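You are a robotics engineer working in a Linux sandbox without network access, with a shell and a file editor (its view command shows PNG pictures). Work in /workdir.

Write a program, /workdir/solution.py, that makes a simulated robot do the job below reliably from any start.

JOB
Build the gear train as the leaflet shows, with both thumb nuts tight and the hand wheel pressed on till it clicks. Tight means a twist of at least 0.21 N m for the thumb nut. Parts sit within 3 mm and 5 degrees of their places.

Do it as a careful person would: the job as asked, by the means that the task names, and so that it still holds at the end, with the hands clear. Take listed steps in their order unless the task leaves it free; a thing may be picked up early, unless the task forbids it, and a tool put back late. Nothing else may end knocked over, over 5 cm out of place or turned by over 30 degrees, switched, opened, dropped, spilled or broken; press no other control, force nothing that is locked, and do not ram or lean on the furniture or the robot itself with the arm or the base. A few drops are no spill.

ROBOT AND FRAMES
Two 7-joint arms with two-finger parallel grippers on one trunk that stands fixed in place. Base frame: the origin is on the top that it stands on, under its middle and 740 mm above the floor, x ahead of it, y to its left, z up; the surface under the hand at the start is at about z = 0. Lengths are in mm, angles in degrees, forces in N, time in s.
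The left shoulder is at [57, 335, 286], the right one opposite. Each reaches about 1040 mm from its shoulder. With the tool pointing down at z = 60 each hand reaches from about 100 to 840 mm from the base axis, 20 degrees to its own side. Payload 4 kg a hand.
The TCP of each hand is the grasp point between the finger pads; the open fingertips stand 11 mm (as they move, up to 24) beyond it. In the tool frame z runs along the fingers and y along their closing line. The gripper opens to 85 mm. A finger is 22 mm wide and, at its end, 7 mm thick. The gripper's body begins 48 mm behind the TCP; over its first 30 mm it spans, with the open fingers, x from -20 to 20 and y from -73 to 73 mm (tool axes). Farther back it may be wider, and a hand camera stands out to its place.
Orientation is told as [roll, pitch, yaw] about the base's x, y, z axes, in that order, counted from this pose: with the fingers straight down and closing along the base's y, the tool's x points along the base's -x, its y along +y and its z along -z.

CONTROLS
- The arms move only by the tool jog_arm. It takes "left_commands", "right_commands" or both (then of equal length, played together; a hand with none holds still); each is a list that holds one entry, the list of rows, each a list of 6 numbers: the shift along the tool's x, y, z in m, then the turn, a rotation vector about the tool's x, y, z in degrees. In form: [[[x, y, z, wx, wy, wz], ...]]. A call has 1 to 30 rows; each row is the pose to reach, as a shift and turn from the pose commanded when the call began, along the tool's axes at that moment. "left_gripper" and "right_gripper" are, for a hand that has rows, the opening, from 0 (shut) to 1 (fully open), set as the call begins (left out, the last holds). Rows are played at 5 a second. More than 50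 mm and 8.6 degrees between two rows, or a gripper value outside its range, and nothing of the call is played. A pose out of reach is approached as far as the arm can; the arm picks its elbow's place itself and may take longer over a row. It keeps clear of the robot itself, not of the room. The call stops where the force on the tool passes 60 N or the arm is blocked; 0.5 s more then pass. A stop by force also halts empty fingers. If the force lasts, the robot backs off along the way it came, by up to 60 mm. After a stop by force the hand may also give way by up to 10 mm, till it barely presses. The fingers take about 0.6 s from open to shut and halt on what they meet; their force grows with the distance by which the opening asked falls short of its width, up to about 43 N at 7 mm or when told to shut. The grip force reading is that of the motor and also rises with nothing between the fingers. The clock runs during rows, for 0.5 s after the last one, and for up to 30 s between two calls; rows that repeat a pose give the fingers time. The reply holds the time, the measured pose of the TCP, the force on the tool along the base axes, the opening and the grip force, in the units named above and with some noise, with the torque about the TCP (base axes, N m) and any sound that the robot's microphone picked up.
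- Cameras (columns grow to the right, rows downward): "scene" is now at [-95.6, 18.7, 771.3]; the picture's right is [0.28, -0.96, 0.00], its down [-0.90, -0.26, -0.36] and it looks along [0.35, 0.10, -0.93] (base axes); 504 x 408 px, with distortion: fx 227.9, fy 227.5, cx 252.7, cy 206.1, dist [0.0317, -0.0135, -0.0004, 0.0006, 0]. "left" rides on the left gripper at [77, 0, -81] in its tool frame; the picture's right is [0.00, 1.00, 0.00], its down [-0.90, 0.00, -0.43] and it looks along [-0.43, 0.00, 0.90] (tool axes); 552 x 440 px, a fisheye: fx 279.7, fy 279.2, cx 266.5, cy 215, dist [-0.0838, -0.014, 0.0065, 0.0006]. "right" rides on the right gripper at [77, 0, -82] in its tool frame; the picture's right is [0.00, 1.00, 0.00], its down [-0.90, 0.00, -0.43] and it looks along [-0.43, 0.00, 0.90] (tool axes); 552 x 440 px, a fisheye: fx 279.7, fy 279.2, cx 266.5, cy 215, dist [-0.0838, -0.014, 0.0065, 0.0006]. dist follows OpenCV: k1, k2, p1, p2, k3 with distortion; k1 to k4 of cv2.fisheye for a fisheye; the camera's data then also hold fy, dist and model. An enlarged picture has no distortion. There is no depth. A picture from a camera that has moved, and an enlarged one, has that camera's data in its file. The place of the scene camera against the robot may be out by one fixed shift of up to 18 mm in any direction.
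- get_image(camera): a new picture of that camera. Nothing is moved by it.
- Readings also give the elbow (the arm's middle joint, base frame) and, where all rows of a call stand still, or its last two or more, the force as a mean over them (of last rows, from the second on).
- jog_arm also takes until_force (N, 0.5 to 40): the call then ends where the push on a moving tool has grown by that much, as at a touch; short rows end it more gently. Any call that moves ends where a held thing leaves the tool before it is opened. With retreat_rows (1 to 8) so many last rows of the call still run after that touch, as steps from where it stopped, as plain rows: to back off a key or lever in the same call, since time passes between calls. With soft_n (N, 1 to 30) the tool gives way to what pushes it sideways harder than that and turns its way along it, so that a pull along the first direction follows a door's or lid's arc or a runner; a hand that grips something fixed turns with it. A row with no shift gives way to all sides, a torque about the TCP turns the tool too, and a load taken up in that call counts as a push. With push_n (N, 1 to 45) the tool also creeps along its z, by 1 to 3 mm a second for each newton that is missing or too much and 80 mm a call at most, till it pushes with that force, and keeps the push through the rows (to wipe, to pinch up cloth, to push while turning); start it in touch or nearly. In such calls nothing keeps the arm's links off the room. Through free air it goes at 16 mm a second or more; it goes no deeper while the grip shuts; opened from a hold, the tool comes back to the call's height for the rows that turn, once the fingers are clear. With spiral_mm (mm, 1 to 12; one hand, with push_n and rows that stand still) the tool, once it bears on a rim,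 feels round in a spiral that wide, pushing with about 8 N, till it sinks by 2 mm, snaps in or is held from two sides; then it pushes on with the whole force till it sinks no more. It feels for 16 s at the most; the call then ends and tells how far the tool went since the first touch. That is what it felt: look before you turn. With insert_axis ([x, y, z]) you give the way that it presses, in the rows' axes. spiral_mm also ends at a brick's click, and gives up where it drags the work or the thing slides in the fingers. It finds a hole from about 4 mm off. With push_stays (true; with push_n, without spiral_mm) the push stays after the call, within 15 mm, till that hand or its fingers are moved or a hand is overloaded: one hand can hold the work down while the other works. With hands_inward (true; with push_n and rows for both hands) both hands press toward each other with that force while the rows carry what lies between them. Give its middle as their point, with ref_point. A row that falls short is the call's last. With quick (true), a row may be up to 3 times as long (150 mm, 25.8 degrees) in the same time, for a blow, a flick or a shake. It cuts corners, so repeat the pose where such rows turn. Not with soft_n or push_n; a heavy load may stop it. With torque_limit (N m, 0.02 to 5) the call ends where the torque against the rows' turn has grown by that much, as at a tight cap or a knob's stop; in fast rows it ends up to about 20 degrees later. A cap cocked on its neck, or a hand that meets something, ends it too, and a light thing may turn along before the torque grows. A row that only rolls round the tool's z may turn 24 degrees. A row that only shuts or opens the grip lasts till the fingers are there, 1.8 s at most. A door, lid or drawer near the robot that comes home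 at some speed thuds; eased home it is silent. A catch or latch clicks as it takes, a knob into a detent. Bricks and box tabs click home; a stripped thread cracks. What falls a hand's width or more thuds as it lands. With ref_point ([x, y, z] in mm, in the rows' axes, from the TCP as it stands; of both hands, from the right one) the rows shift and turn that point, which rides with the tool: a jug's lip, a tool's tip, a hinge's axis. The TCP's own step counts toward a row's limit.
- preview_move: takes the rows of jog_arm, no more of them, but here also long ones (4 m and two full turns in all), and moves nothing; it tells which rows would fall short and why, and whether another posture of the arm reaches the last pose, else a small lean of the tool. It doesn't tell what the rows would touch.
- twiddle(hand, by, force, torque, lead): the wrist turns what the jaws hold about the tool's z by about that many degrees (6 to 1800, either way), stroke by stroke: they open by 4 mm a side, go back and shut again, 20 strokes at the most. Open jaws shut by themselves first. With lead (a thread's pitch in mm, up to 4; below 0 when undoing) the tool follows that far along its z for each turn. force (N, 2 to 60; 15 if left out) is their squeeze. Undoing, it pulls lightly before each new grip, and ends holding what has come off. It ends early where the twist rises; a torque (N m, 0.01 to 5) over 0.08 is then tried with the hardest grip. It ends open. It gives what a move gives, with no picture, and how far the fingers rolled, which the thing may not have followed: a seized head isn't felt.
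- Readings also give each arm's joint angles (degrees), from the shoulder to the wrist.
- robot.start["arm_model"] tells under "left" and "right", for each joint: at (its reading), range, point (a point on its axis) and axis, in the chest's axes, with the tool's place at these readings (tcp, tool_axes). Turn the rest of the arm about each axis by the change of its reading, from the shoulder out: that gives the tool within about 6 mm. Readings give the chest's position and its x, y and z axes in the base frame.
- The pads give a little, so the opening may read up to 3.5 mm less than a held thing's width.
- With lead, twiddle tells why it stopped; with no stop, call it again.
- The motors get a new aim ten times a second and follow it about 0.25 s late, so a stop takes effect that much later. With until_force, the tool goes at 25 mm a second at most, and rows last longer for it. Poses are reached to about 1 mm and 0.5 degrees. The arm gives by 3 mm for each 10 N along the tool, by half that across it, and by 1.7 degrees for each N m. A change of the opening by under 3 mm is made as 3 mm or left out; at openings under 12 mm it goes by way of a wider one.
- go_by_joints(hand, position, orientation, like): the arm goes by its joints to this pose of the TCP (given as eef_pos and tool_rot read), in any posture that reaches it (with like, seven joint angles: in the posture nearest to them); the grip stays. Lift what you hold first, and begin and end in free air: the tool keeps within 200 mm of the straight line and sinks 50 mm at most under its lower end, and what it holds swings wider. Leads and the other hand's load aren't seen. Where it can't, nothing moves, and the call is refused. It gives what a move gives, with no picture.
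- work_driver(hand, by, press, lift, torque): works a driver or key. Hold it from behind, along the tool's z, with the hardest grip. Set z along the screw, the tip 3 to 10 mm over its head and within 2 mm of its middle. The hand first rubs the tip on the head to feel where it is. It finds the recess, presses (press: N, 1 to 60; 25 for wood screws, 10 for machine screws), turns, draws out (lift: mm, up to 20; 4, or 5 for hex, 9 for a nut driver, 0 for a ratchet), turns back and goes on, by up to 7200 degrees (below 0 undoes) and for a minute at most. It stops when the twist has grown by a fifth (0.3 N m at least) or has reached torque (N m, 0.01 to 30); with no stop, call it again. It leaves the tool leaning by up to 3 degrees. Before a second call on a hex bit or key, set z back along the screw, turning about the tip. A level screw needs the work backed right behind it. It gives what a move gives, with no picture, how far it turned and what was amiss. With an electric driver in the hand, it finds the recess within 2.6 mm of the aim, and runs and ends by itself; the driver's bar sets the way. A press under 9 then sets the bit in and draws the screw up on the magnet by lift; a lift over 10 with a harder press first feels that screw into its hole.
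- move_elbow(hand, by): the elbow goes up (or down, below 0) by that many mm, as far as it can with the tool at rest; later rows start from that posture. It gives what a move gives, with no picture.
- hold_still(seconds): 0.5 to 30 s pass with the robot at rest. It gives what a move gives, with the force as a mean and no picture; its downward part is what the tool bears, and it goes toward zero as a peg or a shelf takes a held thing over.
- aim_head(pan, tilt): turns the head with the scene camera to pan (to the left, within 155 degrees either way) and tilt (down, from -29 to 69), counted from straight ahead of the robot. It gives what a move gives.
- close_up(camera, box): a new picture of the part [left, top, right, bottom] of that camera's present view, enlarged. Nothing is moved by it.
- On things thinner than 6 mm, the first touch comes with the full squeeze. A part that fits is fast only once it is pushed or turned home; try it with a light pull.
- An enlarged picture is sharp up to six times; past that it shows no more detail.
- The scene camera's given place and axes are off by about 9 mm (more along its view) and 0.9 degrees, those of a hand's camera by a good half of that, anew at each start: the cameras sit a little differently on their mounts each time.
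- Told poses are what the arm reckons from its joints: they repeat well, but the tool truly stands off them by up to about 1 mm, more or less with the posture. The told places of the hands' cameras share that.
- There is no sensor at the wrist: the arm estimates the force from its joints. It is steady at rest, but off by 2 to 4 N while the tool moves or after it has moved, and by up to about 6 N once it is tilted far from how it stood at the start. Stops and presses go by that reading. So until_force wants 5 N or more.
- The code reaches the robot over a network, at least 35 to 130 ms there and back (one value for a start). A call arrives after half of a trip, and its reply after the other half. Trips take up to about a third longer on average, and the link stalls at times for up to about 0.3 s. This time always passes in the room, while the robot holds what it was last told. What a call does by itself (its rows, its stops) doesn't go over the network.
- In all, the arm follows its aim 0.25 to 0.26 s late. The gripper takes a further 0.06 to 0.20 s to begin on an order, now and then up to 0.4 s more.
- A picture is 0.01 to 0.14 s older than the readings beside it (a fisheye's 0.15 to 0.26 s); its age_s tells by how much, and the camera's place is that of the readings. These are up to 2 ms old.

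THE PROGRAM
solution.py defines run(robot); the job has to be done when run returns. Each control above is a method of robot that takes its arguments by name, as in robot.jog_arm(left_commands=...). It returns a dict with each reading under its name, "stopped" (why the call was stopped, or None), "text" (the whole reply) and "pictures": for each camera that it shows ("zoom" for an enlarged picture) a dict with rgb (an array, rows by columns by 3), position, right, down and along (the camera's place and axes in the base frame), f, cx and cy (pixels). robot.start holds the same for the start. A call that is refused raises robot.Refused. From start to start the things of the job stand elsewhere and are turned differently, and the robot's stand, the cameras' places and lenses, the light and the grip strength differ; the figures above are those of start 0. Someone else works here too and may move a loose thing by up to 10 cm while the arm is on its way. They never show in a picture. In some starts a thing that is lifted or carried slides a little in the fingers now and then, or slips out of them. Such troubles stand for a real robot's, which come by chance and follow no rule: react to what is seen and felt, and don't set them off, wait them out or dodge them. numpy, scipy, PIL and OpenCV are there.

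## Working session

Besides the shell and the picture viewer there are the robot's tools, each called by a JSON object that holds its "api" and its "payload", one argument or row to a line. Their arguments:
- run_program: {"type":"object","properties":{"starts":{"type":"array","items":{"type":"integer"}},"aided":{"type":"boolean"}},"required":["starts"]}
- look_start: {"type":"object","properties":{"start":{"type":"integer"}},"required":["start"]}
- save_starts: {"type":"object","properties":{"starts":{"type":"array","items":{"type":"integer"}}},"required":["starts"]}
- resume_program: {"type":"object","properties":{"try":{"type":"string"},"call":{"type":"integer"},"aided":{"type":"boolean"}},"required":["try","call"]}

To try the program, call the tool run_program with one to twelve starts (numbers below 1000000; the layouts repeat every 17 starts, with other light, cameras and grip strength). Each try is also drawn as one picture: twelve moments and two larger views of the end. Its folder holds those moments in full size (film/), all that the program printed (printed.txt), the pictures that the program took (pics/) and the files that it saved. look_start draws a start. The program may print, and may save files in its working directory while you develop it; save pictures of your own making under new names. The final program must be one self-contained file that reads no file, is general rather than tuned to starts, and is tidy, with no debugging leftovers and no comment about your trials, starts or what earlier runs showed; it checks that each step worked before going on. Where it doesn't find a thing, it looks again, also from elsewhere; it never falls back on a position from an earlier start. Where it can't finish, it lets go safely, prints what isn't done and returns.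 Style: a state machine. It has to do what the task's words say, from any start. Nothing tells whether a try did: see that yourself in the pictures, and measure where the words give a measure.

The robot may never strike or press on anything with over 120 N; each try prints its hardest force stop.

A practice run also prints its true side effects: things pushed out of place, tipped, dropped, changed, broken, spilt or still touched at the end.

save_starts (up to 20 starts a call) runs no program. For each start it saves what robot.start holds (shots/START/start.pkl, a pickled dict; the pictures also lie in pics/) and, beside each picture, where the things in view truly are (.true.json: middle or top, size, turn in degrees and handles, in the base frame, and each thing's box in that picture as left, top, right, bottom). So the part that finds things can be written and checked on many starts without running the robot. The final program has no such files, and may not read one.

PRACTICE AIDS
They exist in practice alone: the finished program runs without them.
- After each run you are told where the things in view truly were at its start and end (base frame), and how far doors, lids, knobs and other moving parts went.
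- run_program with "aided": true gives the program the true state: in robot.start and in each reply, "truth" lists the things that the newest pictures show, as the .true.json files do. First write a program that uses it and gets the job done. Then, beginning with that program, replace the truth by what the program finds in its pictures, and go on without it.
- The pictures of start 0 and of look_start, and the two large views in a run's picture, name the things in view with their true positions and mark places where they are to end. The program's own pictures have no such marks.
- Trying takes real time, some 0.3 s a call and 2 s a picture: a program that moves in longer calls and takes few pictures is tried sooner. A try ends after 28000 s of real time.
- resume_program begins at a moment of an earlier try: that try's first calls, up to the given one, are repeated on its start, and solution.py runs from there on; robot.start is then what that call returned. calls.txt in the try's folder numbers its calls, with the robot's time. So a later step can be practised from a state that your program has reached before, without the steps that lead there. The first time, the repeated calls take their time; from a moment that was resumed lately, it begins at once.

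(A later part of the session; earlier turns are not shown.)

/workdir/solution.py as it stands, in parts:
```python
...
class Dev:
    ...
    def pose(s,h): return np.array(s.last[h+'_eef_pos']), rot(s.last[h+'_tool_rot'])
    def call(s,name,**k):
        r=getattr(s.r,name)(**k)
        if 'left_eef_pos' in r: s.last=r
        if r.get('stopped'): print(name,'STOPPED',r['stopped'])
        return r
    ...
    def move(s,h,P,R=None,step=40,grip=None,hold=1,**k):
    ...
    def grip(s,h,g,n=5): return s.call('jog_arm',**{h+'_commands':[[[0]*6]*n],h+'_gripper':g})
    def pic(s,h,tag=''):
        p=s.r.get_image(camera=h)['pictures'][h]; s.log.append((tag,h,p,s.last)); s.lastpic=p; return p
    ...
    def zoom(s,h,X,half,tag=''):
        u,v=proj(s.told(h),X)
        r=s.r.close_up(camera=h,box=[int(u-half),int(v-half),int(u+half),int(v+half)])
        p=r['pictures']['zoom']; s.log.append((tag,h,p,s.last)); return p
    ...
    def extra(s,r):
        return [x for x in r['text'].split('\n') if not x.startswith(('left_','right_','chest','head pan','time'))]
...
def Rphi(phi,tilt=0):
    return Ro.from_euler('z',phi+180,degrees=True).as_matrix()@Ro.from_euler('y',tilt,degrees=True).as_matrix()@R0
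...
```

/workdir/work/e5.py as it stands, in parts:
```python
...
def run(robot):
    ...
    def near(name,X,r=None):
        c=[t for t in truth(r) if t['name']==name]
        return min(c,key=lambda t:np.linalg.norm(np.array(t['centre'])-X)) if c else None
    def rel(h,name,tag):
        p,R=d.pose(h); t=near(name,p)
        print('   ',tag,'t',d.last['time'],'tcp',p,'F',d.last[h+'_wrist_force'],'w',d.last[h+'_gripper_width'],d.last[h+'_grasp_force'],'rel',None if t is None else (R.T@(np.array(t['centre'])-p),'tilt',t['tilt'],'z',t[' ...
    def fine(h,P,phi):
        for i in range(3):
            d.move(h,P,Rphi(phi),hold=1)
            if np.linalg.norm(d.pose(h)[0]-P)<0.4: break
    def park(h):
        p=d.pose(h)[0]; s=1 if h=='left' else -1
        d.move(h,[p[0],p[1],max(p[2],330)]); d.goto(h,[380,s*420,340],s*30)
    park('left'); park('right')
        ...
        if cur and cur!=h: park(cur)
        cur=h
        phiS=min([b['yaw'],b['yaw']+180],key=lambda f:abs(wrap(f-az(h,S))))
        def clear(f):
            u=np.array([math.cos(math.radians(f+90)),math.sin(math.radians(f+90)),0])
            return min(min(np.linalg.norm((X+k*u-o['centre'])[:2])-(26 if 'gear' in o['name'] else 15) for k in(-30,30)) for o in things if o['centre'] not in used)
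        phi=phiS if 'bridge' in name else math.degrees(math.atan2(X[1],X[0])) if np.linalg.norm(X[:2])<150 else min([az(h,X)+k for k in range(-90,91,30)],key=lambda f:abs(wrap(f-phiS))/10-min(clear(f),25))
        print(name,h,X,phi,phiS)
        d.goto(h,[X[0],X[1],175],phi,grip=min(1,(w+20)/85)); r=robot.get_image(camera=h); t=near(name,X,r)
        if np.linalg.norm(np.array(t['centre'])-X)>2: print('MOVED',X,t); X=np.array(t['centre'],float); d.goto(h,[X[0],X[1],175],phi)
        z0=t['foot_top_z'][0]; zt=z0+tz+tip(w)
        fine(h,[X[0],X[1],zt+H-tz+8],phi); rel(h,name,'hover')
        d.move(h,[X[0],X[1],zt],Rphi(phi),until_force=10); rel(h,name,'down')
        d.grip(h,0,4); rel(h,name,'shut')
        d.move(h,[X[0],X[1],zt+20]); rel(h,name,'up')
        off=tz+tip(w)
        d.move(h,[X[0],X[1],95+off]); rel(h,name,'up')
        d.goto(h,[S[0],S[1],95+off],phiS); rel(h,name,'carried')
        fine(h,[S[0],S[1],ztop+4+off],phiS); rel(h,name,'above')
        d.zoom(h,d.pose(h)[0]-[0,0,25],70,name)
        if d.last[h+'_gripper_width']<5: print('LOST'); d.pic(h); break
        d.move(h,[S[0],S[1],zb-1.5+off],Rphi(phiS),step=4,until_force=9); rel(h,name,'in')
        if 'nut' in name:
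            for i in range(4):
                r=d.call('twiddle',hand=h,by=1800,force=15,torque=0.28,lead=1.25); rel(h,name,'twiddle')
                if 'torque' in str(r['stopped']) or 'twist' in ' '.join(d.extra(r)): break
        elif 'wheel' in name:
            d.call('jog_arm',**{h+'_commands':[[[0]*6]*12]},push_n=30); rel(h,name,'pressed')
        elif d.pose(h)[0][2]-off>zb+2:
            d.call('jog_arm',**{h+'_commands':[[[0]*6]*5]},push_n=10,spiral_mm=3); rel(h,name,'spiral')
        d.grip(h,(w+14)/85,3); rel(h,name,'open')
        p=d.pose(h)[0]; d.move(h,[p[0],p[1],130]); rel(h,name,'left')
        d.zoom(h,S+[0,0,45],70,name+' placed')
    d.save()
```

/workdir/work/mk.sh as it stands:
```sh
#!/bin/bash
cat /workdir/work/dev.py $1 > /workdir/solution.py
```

View /workdir/work/m.png

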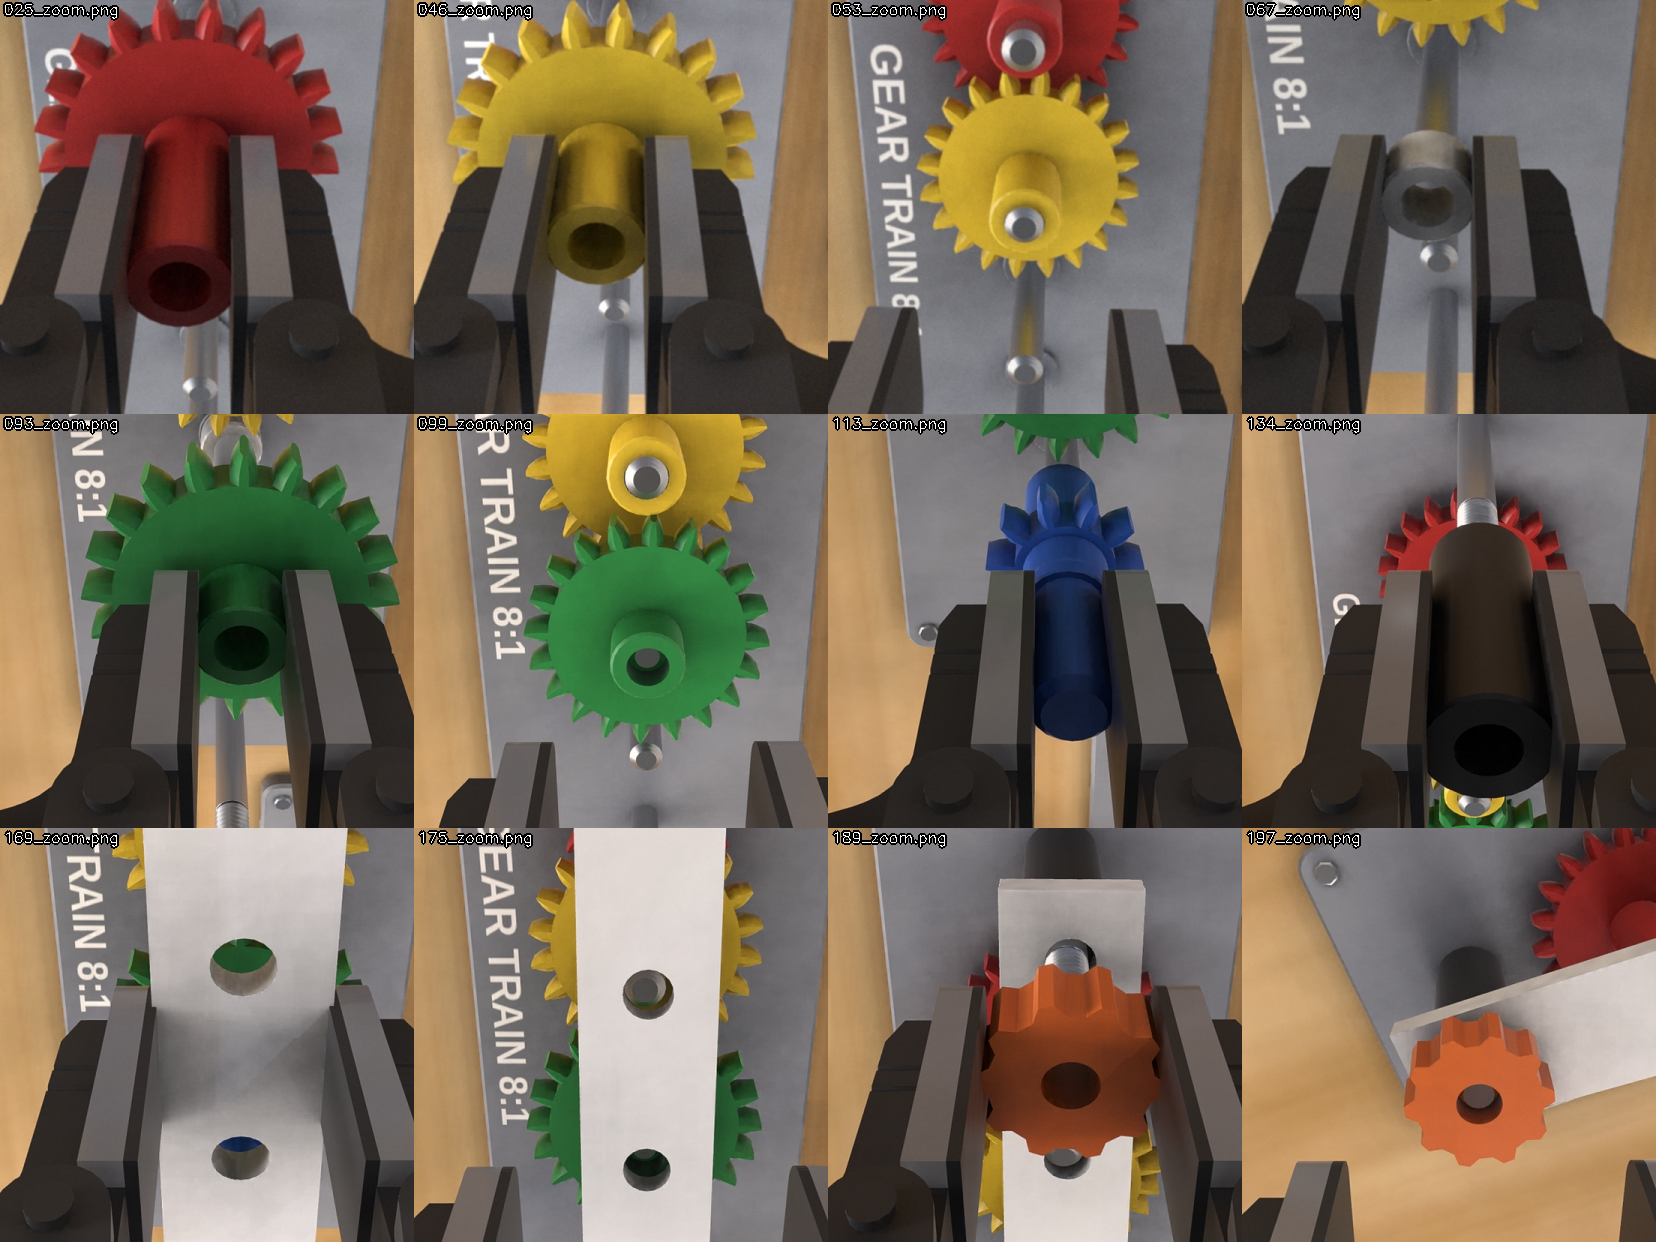

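```bash
cd /workdir
sed -n 28,50p runs/008_start12/calls.txt | tr '\n' ';'
cat > work/e6.py <<'E'
def run(robot):
    d=Dev(robot); h='left'
    def rel(tag):
        p,R=d.pose(h); T={t['name']:t for t in d.last['truth']}
        print(tag,d.last['time'],p,'yaw',d.last[h+'_tool_rot'][2],'F',d.last[h+'_wrist_force'],[(n[:3],T[n]['foot_top_z'][0],T[n]['yaw'],T[n]['tilt']) for n in ('red gear','yellow gear') if n in T],(d.last['stopped'] or '')[:60])
    def jog(rows,**k): return d.call('jog_arm',**{h+'_commands':[rows]},**k)
    d.pic(h); d.call('hold_still',seconds=0.5); rel('start')
    P=d.pose(h)[0]; P[:2]=[313.0,135.0]
    phi=45
    for k in range(9):
        d.move(h,[P[0],P[1],72],Rphi(phi)); phi+=4; d.move(h,[P[0],P[1],72],Rphi(phi)); rel('up')
        d.move(h,[P[0],P[1],56.5],Rphi(phi),step=3,until_force=6); rel('down')
        if d.pose(h)[0][2]>61:
            jog([[0,0,0,0,0,a] for a in (3,6,9,12,15,18,21,24,24)],push_n=5); rel('  turned')
E
work/mk.sh work/e6.py; sed -i "s/if r.get('stopped'): print/if 0: print/" solution.py
```

```text
28 44.2 s jog_arm;29 45.2 s jog_arm;30 47.0 s jog_arm;31 48.5 s jog_arm;32 49.4 s jog_arm;33 50.6 s jog_arm;34 53.3 s jog_arm;35 54.3 s jog_arm;36 55.2 s jog_arm;37 56.1 s jog_arm;38 56.2 s close_up;39 59.7 s jog_arm;40 71.3 s jog_arm;41 72.7 s jog_arm;42 73.8 s jog_arm;43 73.8 s close_up;44 75.8 s jog_arm;45 75.8 s get_image;46 77.4 s jog_arm;47 78.3 s jog_arm;48 79.3 s jog_arm;49 80.9 s jog_arm;50 82.4 s jog_arm;
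```

{"api": "resume_program", "payload": {
  "try": "008_start12",
  "call": 39,
  "aided": true
}}

```text
start 12: the program ran to its end; ended at 100 s after 31 calls; force stops 0; side effects: gt yellow is still touched; picture: runs/009_start12/film.png
truly, at the start (base frame, mm): red gear middle [421.0, 345.0, 20.0], turned -49.0 degrees; yellow gear middle [459.0, 427.0, 20.0], turned -180.0 degrees; green gear middle [258.0, 262.0, 15.0], turned 114.0 degrees; short spacer middle [423.0, 266.0, 5.0], turned 136.0 degrees; blue pinion middle [187.0, 177.0, 32.0], turned -10.0 degrees; long pillar middle [102.0, 121.0, 21.0], turned 4.0 degrees; long pillar middle [366.0, -14.0, 21.0], turned -68.0 degrees; bearing bridge middle [361.0, 64.0, 19.0], turned -135.0 degrees; thumb nut middle [432.0, 49.0, 8.0], turned 48.0 degrees; thumb nut middle [283.0, -65.0, 8.0], turned -13.0 degrees; hand wheel middle [113.0, -3.0, 11.0], turned -171.0 degrees; leaflet middle [501.0, -77.0, 133.0], turned -135.0 degrees
truly, at the end (base frame, mm): red gear middle [339.0, 162.0, 32.0], turned -40.0 degrees; yellow gear middle [313.0, 136.0, 32.0], turned -142.0 degrees; green gear middle [258.0, 262.0, 15.0], turned 114.0 degrees; short spacer middle [423.0, 266.0, 5.0], turned 136.0 degrees; blue pinion middle [187.0, 177.0, 32.0], turned -10.0 degrees; long pillar middle [102.0, 121.0, 21.0], turned 4.0 degrees; long pillar middle [366.0, -14.0, 21.0], turned -68.0 degrees; bearing bridge middle [361.0, 64.0, 19.0], turned -135.0 degrees; thumb nut middle [432.0, 49.0, 8.0], turned 48.0 degrees; thumb nut middle [283.0, -65.0, 8.0], turned -13.0 degrees; hand wheel middle [113.0, -3.0, 11.0], turned -171.0 degrees; leaflet middle [501.0, -77.0, 133.0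], turned -135.0 degrees; cordless heat gun power switch middle [694.0, -314.0, 195.0], turned to -12.0 degrees (shut -12.0, open 12.0); build plate middle [474.0, -588.0, 20.0], turned 45.0 degrees; cordless heat gun middle [675.0, -355.0, 99.0], turned -115.0 degrees
truly, parts that move: cordless heat gun power switch turns from -12 (shut) to 12 (open) degrees: -12 at the start, -12 to -12 on the way, -12 at the end
3.  135.6  59.7] yaw -154.6 F [-1.6, -1.9, 0.9] [('red', 12.0, -33.0, 0), ('yel', 13.0, 162.0, 1)] 
up 68.7 [313.3 135.2  71.4] yaw -127.1 F [-1.5, -0.8, -1.2] [('red', 12.0, -34.0, 0), ('yel', 24.0, -171.0, 0)] 
down 69.9 [313.6 135.   66.3] yaw -127.1 F [-0.7, -1.0, -0.7] [('red', 12.0, -34.0, 1), ('yel', 19.0, -170.0, 0)] stopped in row 4 (left hand): the force on the tool changed 
  turned 72.3 [313.1 135.6  62. ] yaw -150.8 F [-1.2, -1.0, 0.1] [('red', 12.0, -32.0, 0), ('yel', 15.0, 166.0, 0)] 
up 74.6 [313.2 134.9  71.7] yaw -123.1 F [2.0, 1.7, -0.3] [('red', 12.0, -34.0, 0), ('yel', 25.0, -166.0, 1)] 
down 76.6 [313.1 135.1  58.6] yaw -123.1 F [1.4, 0.6, 0.3] [('red', 12.0, -31.0, 0), ('yel', 12.0, -166.0, 0)] stopped in row 7 (left hand): the force on the tool changed 
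up 78.5 [313.  134.9  72.1] yaw -119.0 F [-1.7, -0.2, -2.4] [('red', 12.0, -31.0, 0), ('yel', 25.0, -162.0, 1)] 
down 80.5 [313.1 134.9  58.6] yaw -119.0 F [-2.1, -0.9, -0.1] [('red', 12.0, -31.0, 0), ('yel', 12.0, -162.0, 0)] stopped in row 7 (left hand): the force on the tool changed 
up 82.3 [313.2 134.9  72.1] yaw -115.2 F [-1.3, 0.0, -2.2] [('red', 12.0, -31.0, 0), ('yel', 25.0, -159.0, 0)] 
down 84.3 [313.1 135.3  58.4] yaw -114.9 F [-0.4, 0.2, 0.6] [('red', 12.0, -32.0, 0), ('yel', 12.0, -158.0, 0)] stopped in row 7 (left hand): the force on the tool changed 
up 86.2 [313.3 135.   71.5] yaw -111.3 F [-0.8, -0.2, -1.5] [('red', 12.0, -32.0, 0), ('yel', 25.0, -155.0, 1)] 
down 88.1 [313.4 134.8  59.1] yaw -110.8 F [1.7, 0.7, -2.3] [('red', 12.0, -34.0, 0), ('yel', 13.0, -154.0, 0)] stopped in row 7 (left hand): the force on the tool changed 
up 90.0 [313.2 134.9  71.6] yaw -107.1 F [4.7, -0.6, -2.1] [('red', 12.0, -34.0, 0), ('yel', 25.0, -150.0, 0)] 
down 92.1 [313.2 134.8  58.4] yaw -107.1 F [0.9, 0.3, 0.5] [('red', 12.0, -36.0, 0), ('yel', 12.0, -150.0, 0)] stopped in row 7 (left hand): the force on the tool changed 
up 94.0 [313.4 135.1  72.2] yaw -103.0 F [-0.3, -0.4, -0.3] [('red', 12.0, -36.0, 0), ('yel', 26.0, -146.0, 0)] 
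down 96.0 [313.3 134.9  58.4] yaw -103.0 F [-0.5, -2.1, 1.6] [('red', 12.0, -38.0, 0), ('yel', 12.0, -146.0, 0)] stopped in row 7 (left hand): the force on the tool changed 
up 97.9 [313.5 135.   72.4] yaw -99.2 F [1.6, 0.0, -1.8] [('red', 12.0, -38.0, 0), ('yel', 26.0, -142.0, 0)] 
down 100.0 [313.4 135.   58.3] yaw -98.8 F [0.3, 0.9, 1.2] [('red', 12.0, -40.0, 0), ('yel', 12.0, -142.0, 0)] stopped in row 7 (left hand): the force on the tool changed
```

```bash
cd /workdir
python3 - <<'E'
s=open('work/e5.py').read()
a=s.index("    def rel(h"); b=s.index("    def fine")
s=s[:a]+'''    st={}
    def rel(h,name,tag):
        p,R=d.pose(h); t=near(name,p)
        if t is None: print('   ',tag,'none'); return
        v=R.T@(np.array(t['centre'])-p)
        if tag in('up','carried','above') and np.linalg.norm(v-st['v'])<1.8 and t['tilt']<3: return
        st['v']=v
        if tag in ('hover','down','shut','open'): return
        print('  ','!!' if tag in('up','carried','above') else '',tag,'t',d.last['time'],'z',p[2],'w',d.last[h+'_gripper_width'],v.round(1),'tilt',t['tilt'],'yaw',t['yaw'],t['foot_top_z'],[x[:70] for x in d.extra(d.last) if 'allow' not in x and 'stopped in' not in x])
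'''+s[b:]
s=s.replace("d.grip(h,0,4); rel(h,name,'shut')","d.grip(h,0,4); rel(h,name,'shut'); print('    held',st['v'].round(1),d.last[h+'_grasp_force'])")
s=s.replace("""        elif d.pose(h)[0][2]-off>zb+2:
            d.call('jog_arm',**{h+'_commands':[[[0]*6]*5]},push_n=10,spiral_mm=3); rel(h,name,'spiral')
""","""        else:
          for k in range(4):
            z=d.pose(h)[0][2]-off
            if z<zb+1.5: break
            if z>zb+11 or 'bridge' in name: d.call('jog_arm',**{h+'_commands':[[[0]*6]*5]},push_n=10,spiral_mm=3); rel(h,name,'spiral')
            else:
                d.call('jog_arm',**{h+'_commands':[[[0,0,0,0,0,a*(-1)**k] for a in (3,6,9,12,15,18,21,24,24)]]},push_n=5)
                p=d.pose(h)[0]; d.move(h,[p[0],p[1],zb-1.5+off],step=4,until_force=9); rel(h,name,'turned')
""")
s=s.replace("t=near(name,X,r)\n","t=near(name,X,r)\n        if t is None: t=near(name,X,robot.get_image(camera='scene'))\n        if t is None: t=dict(centre=X,foot_top_z=[0,0]); print('unseen')\n")
s=s.replace("        d.zoom(h,S+[0,0,45],70,name+' placed')\n","")
s=s.replace("        d.zoom(h,d.pose(h)[0]-[0,0,25],70,name)\n","        if '!!' : d.zoom(h,d.pose(h)[0]-[0,0,25],70,name)\n")
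s=s.replace("print('LOST'); d.pic(h); break","print('LOST',near(name,S,robot.get_image(camera='scene'))); d.pic(h); d.call('hold_still',seconds=3); print(near(name,S)); d.grip(h,0.5); d.move(h,[S[0],S[1],170]); continue")
s=s.replace("        if 'nut' in name:\n","        if 'nut' in name and False:\n")
open('work/e7.py','w').write(s)
E
work/mk.sh work/e7.py; sed -i "s/if r.get('stopped'): print/if 0: print/" solution.py
```

```text
(no output)
```

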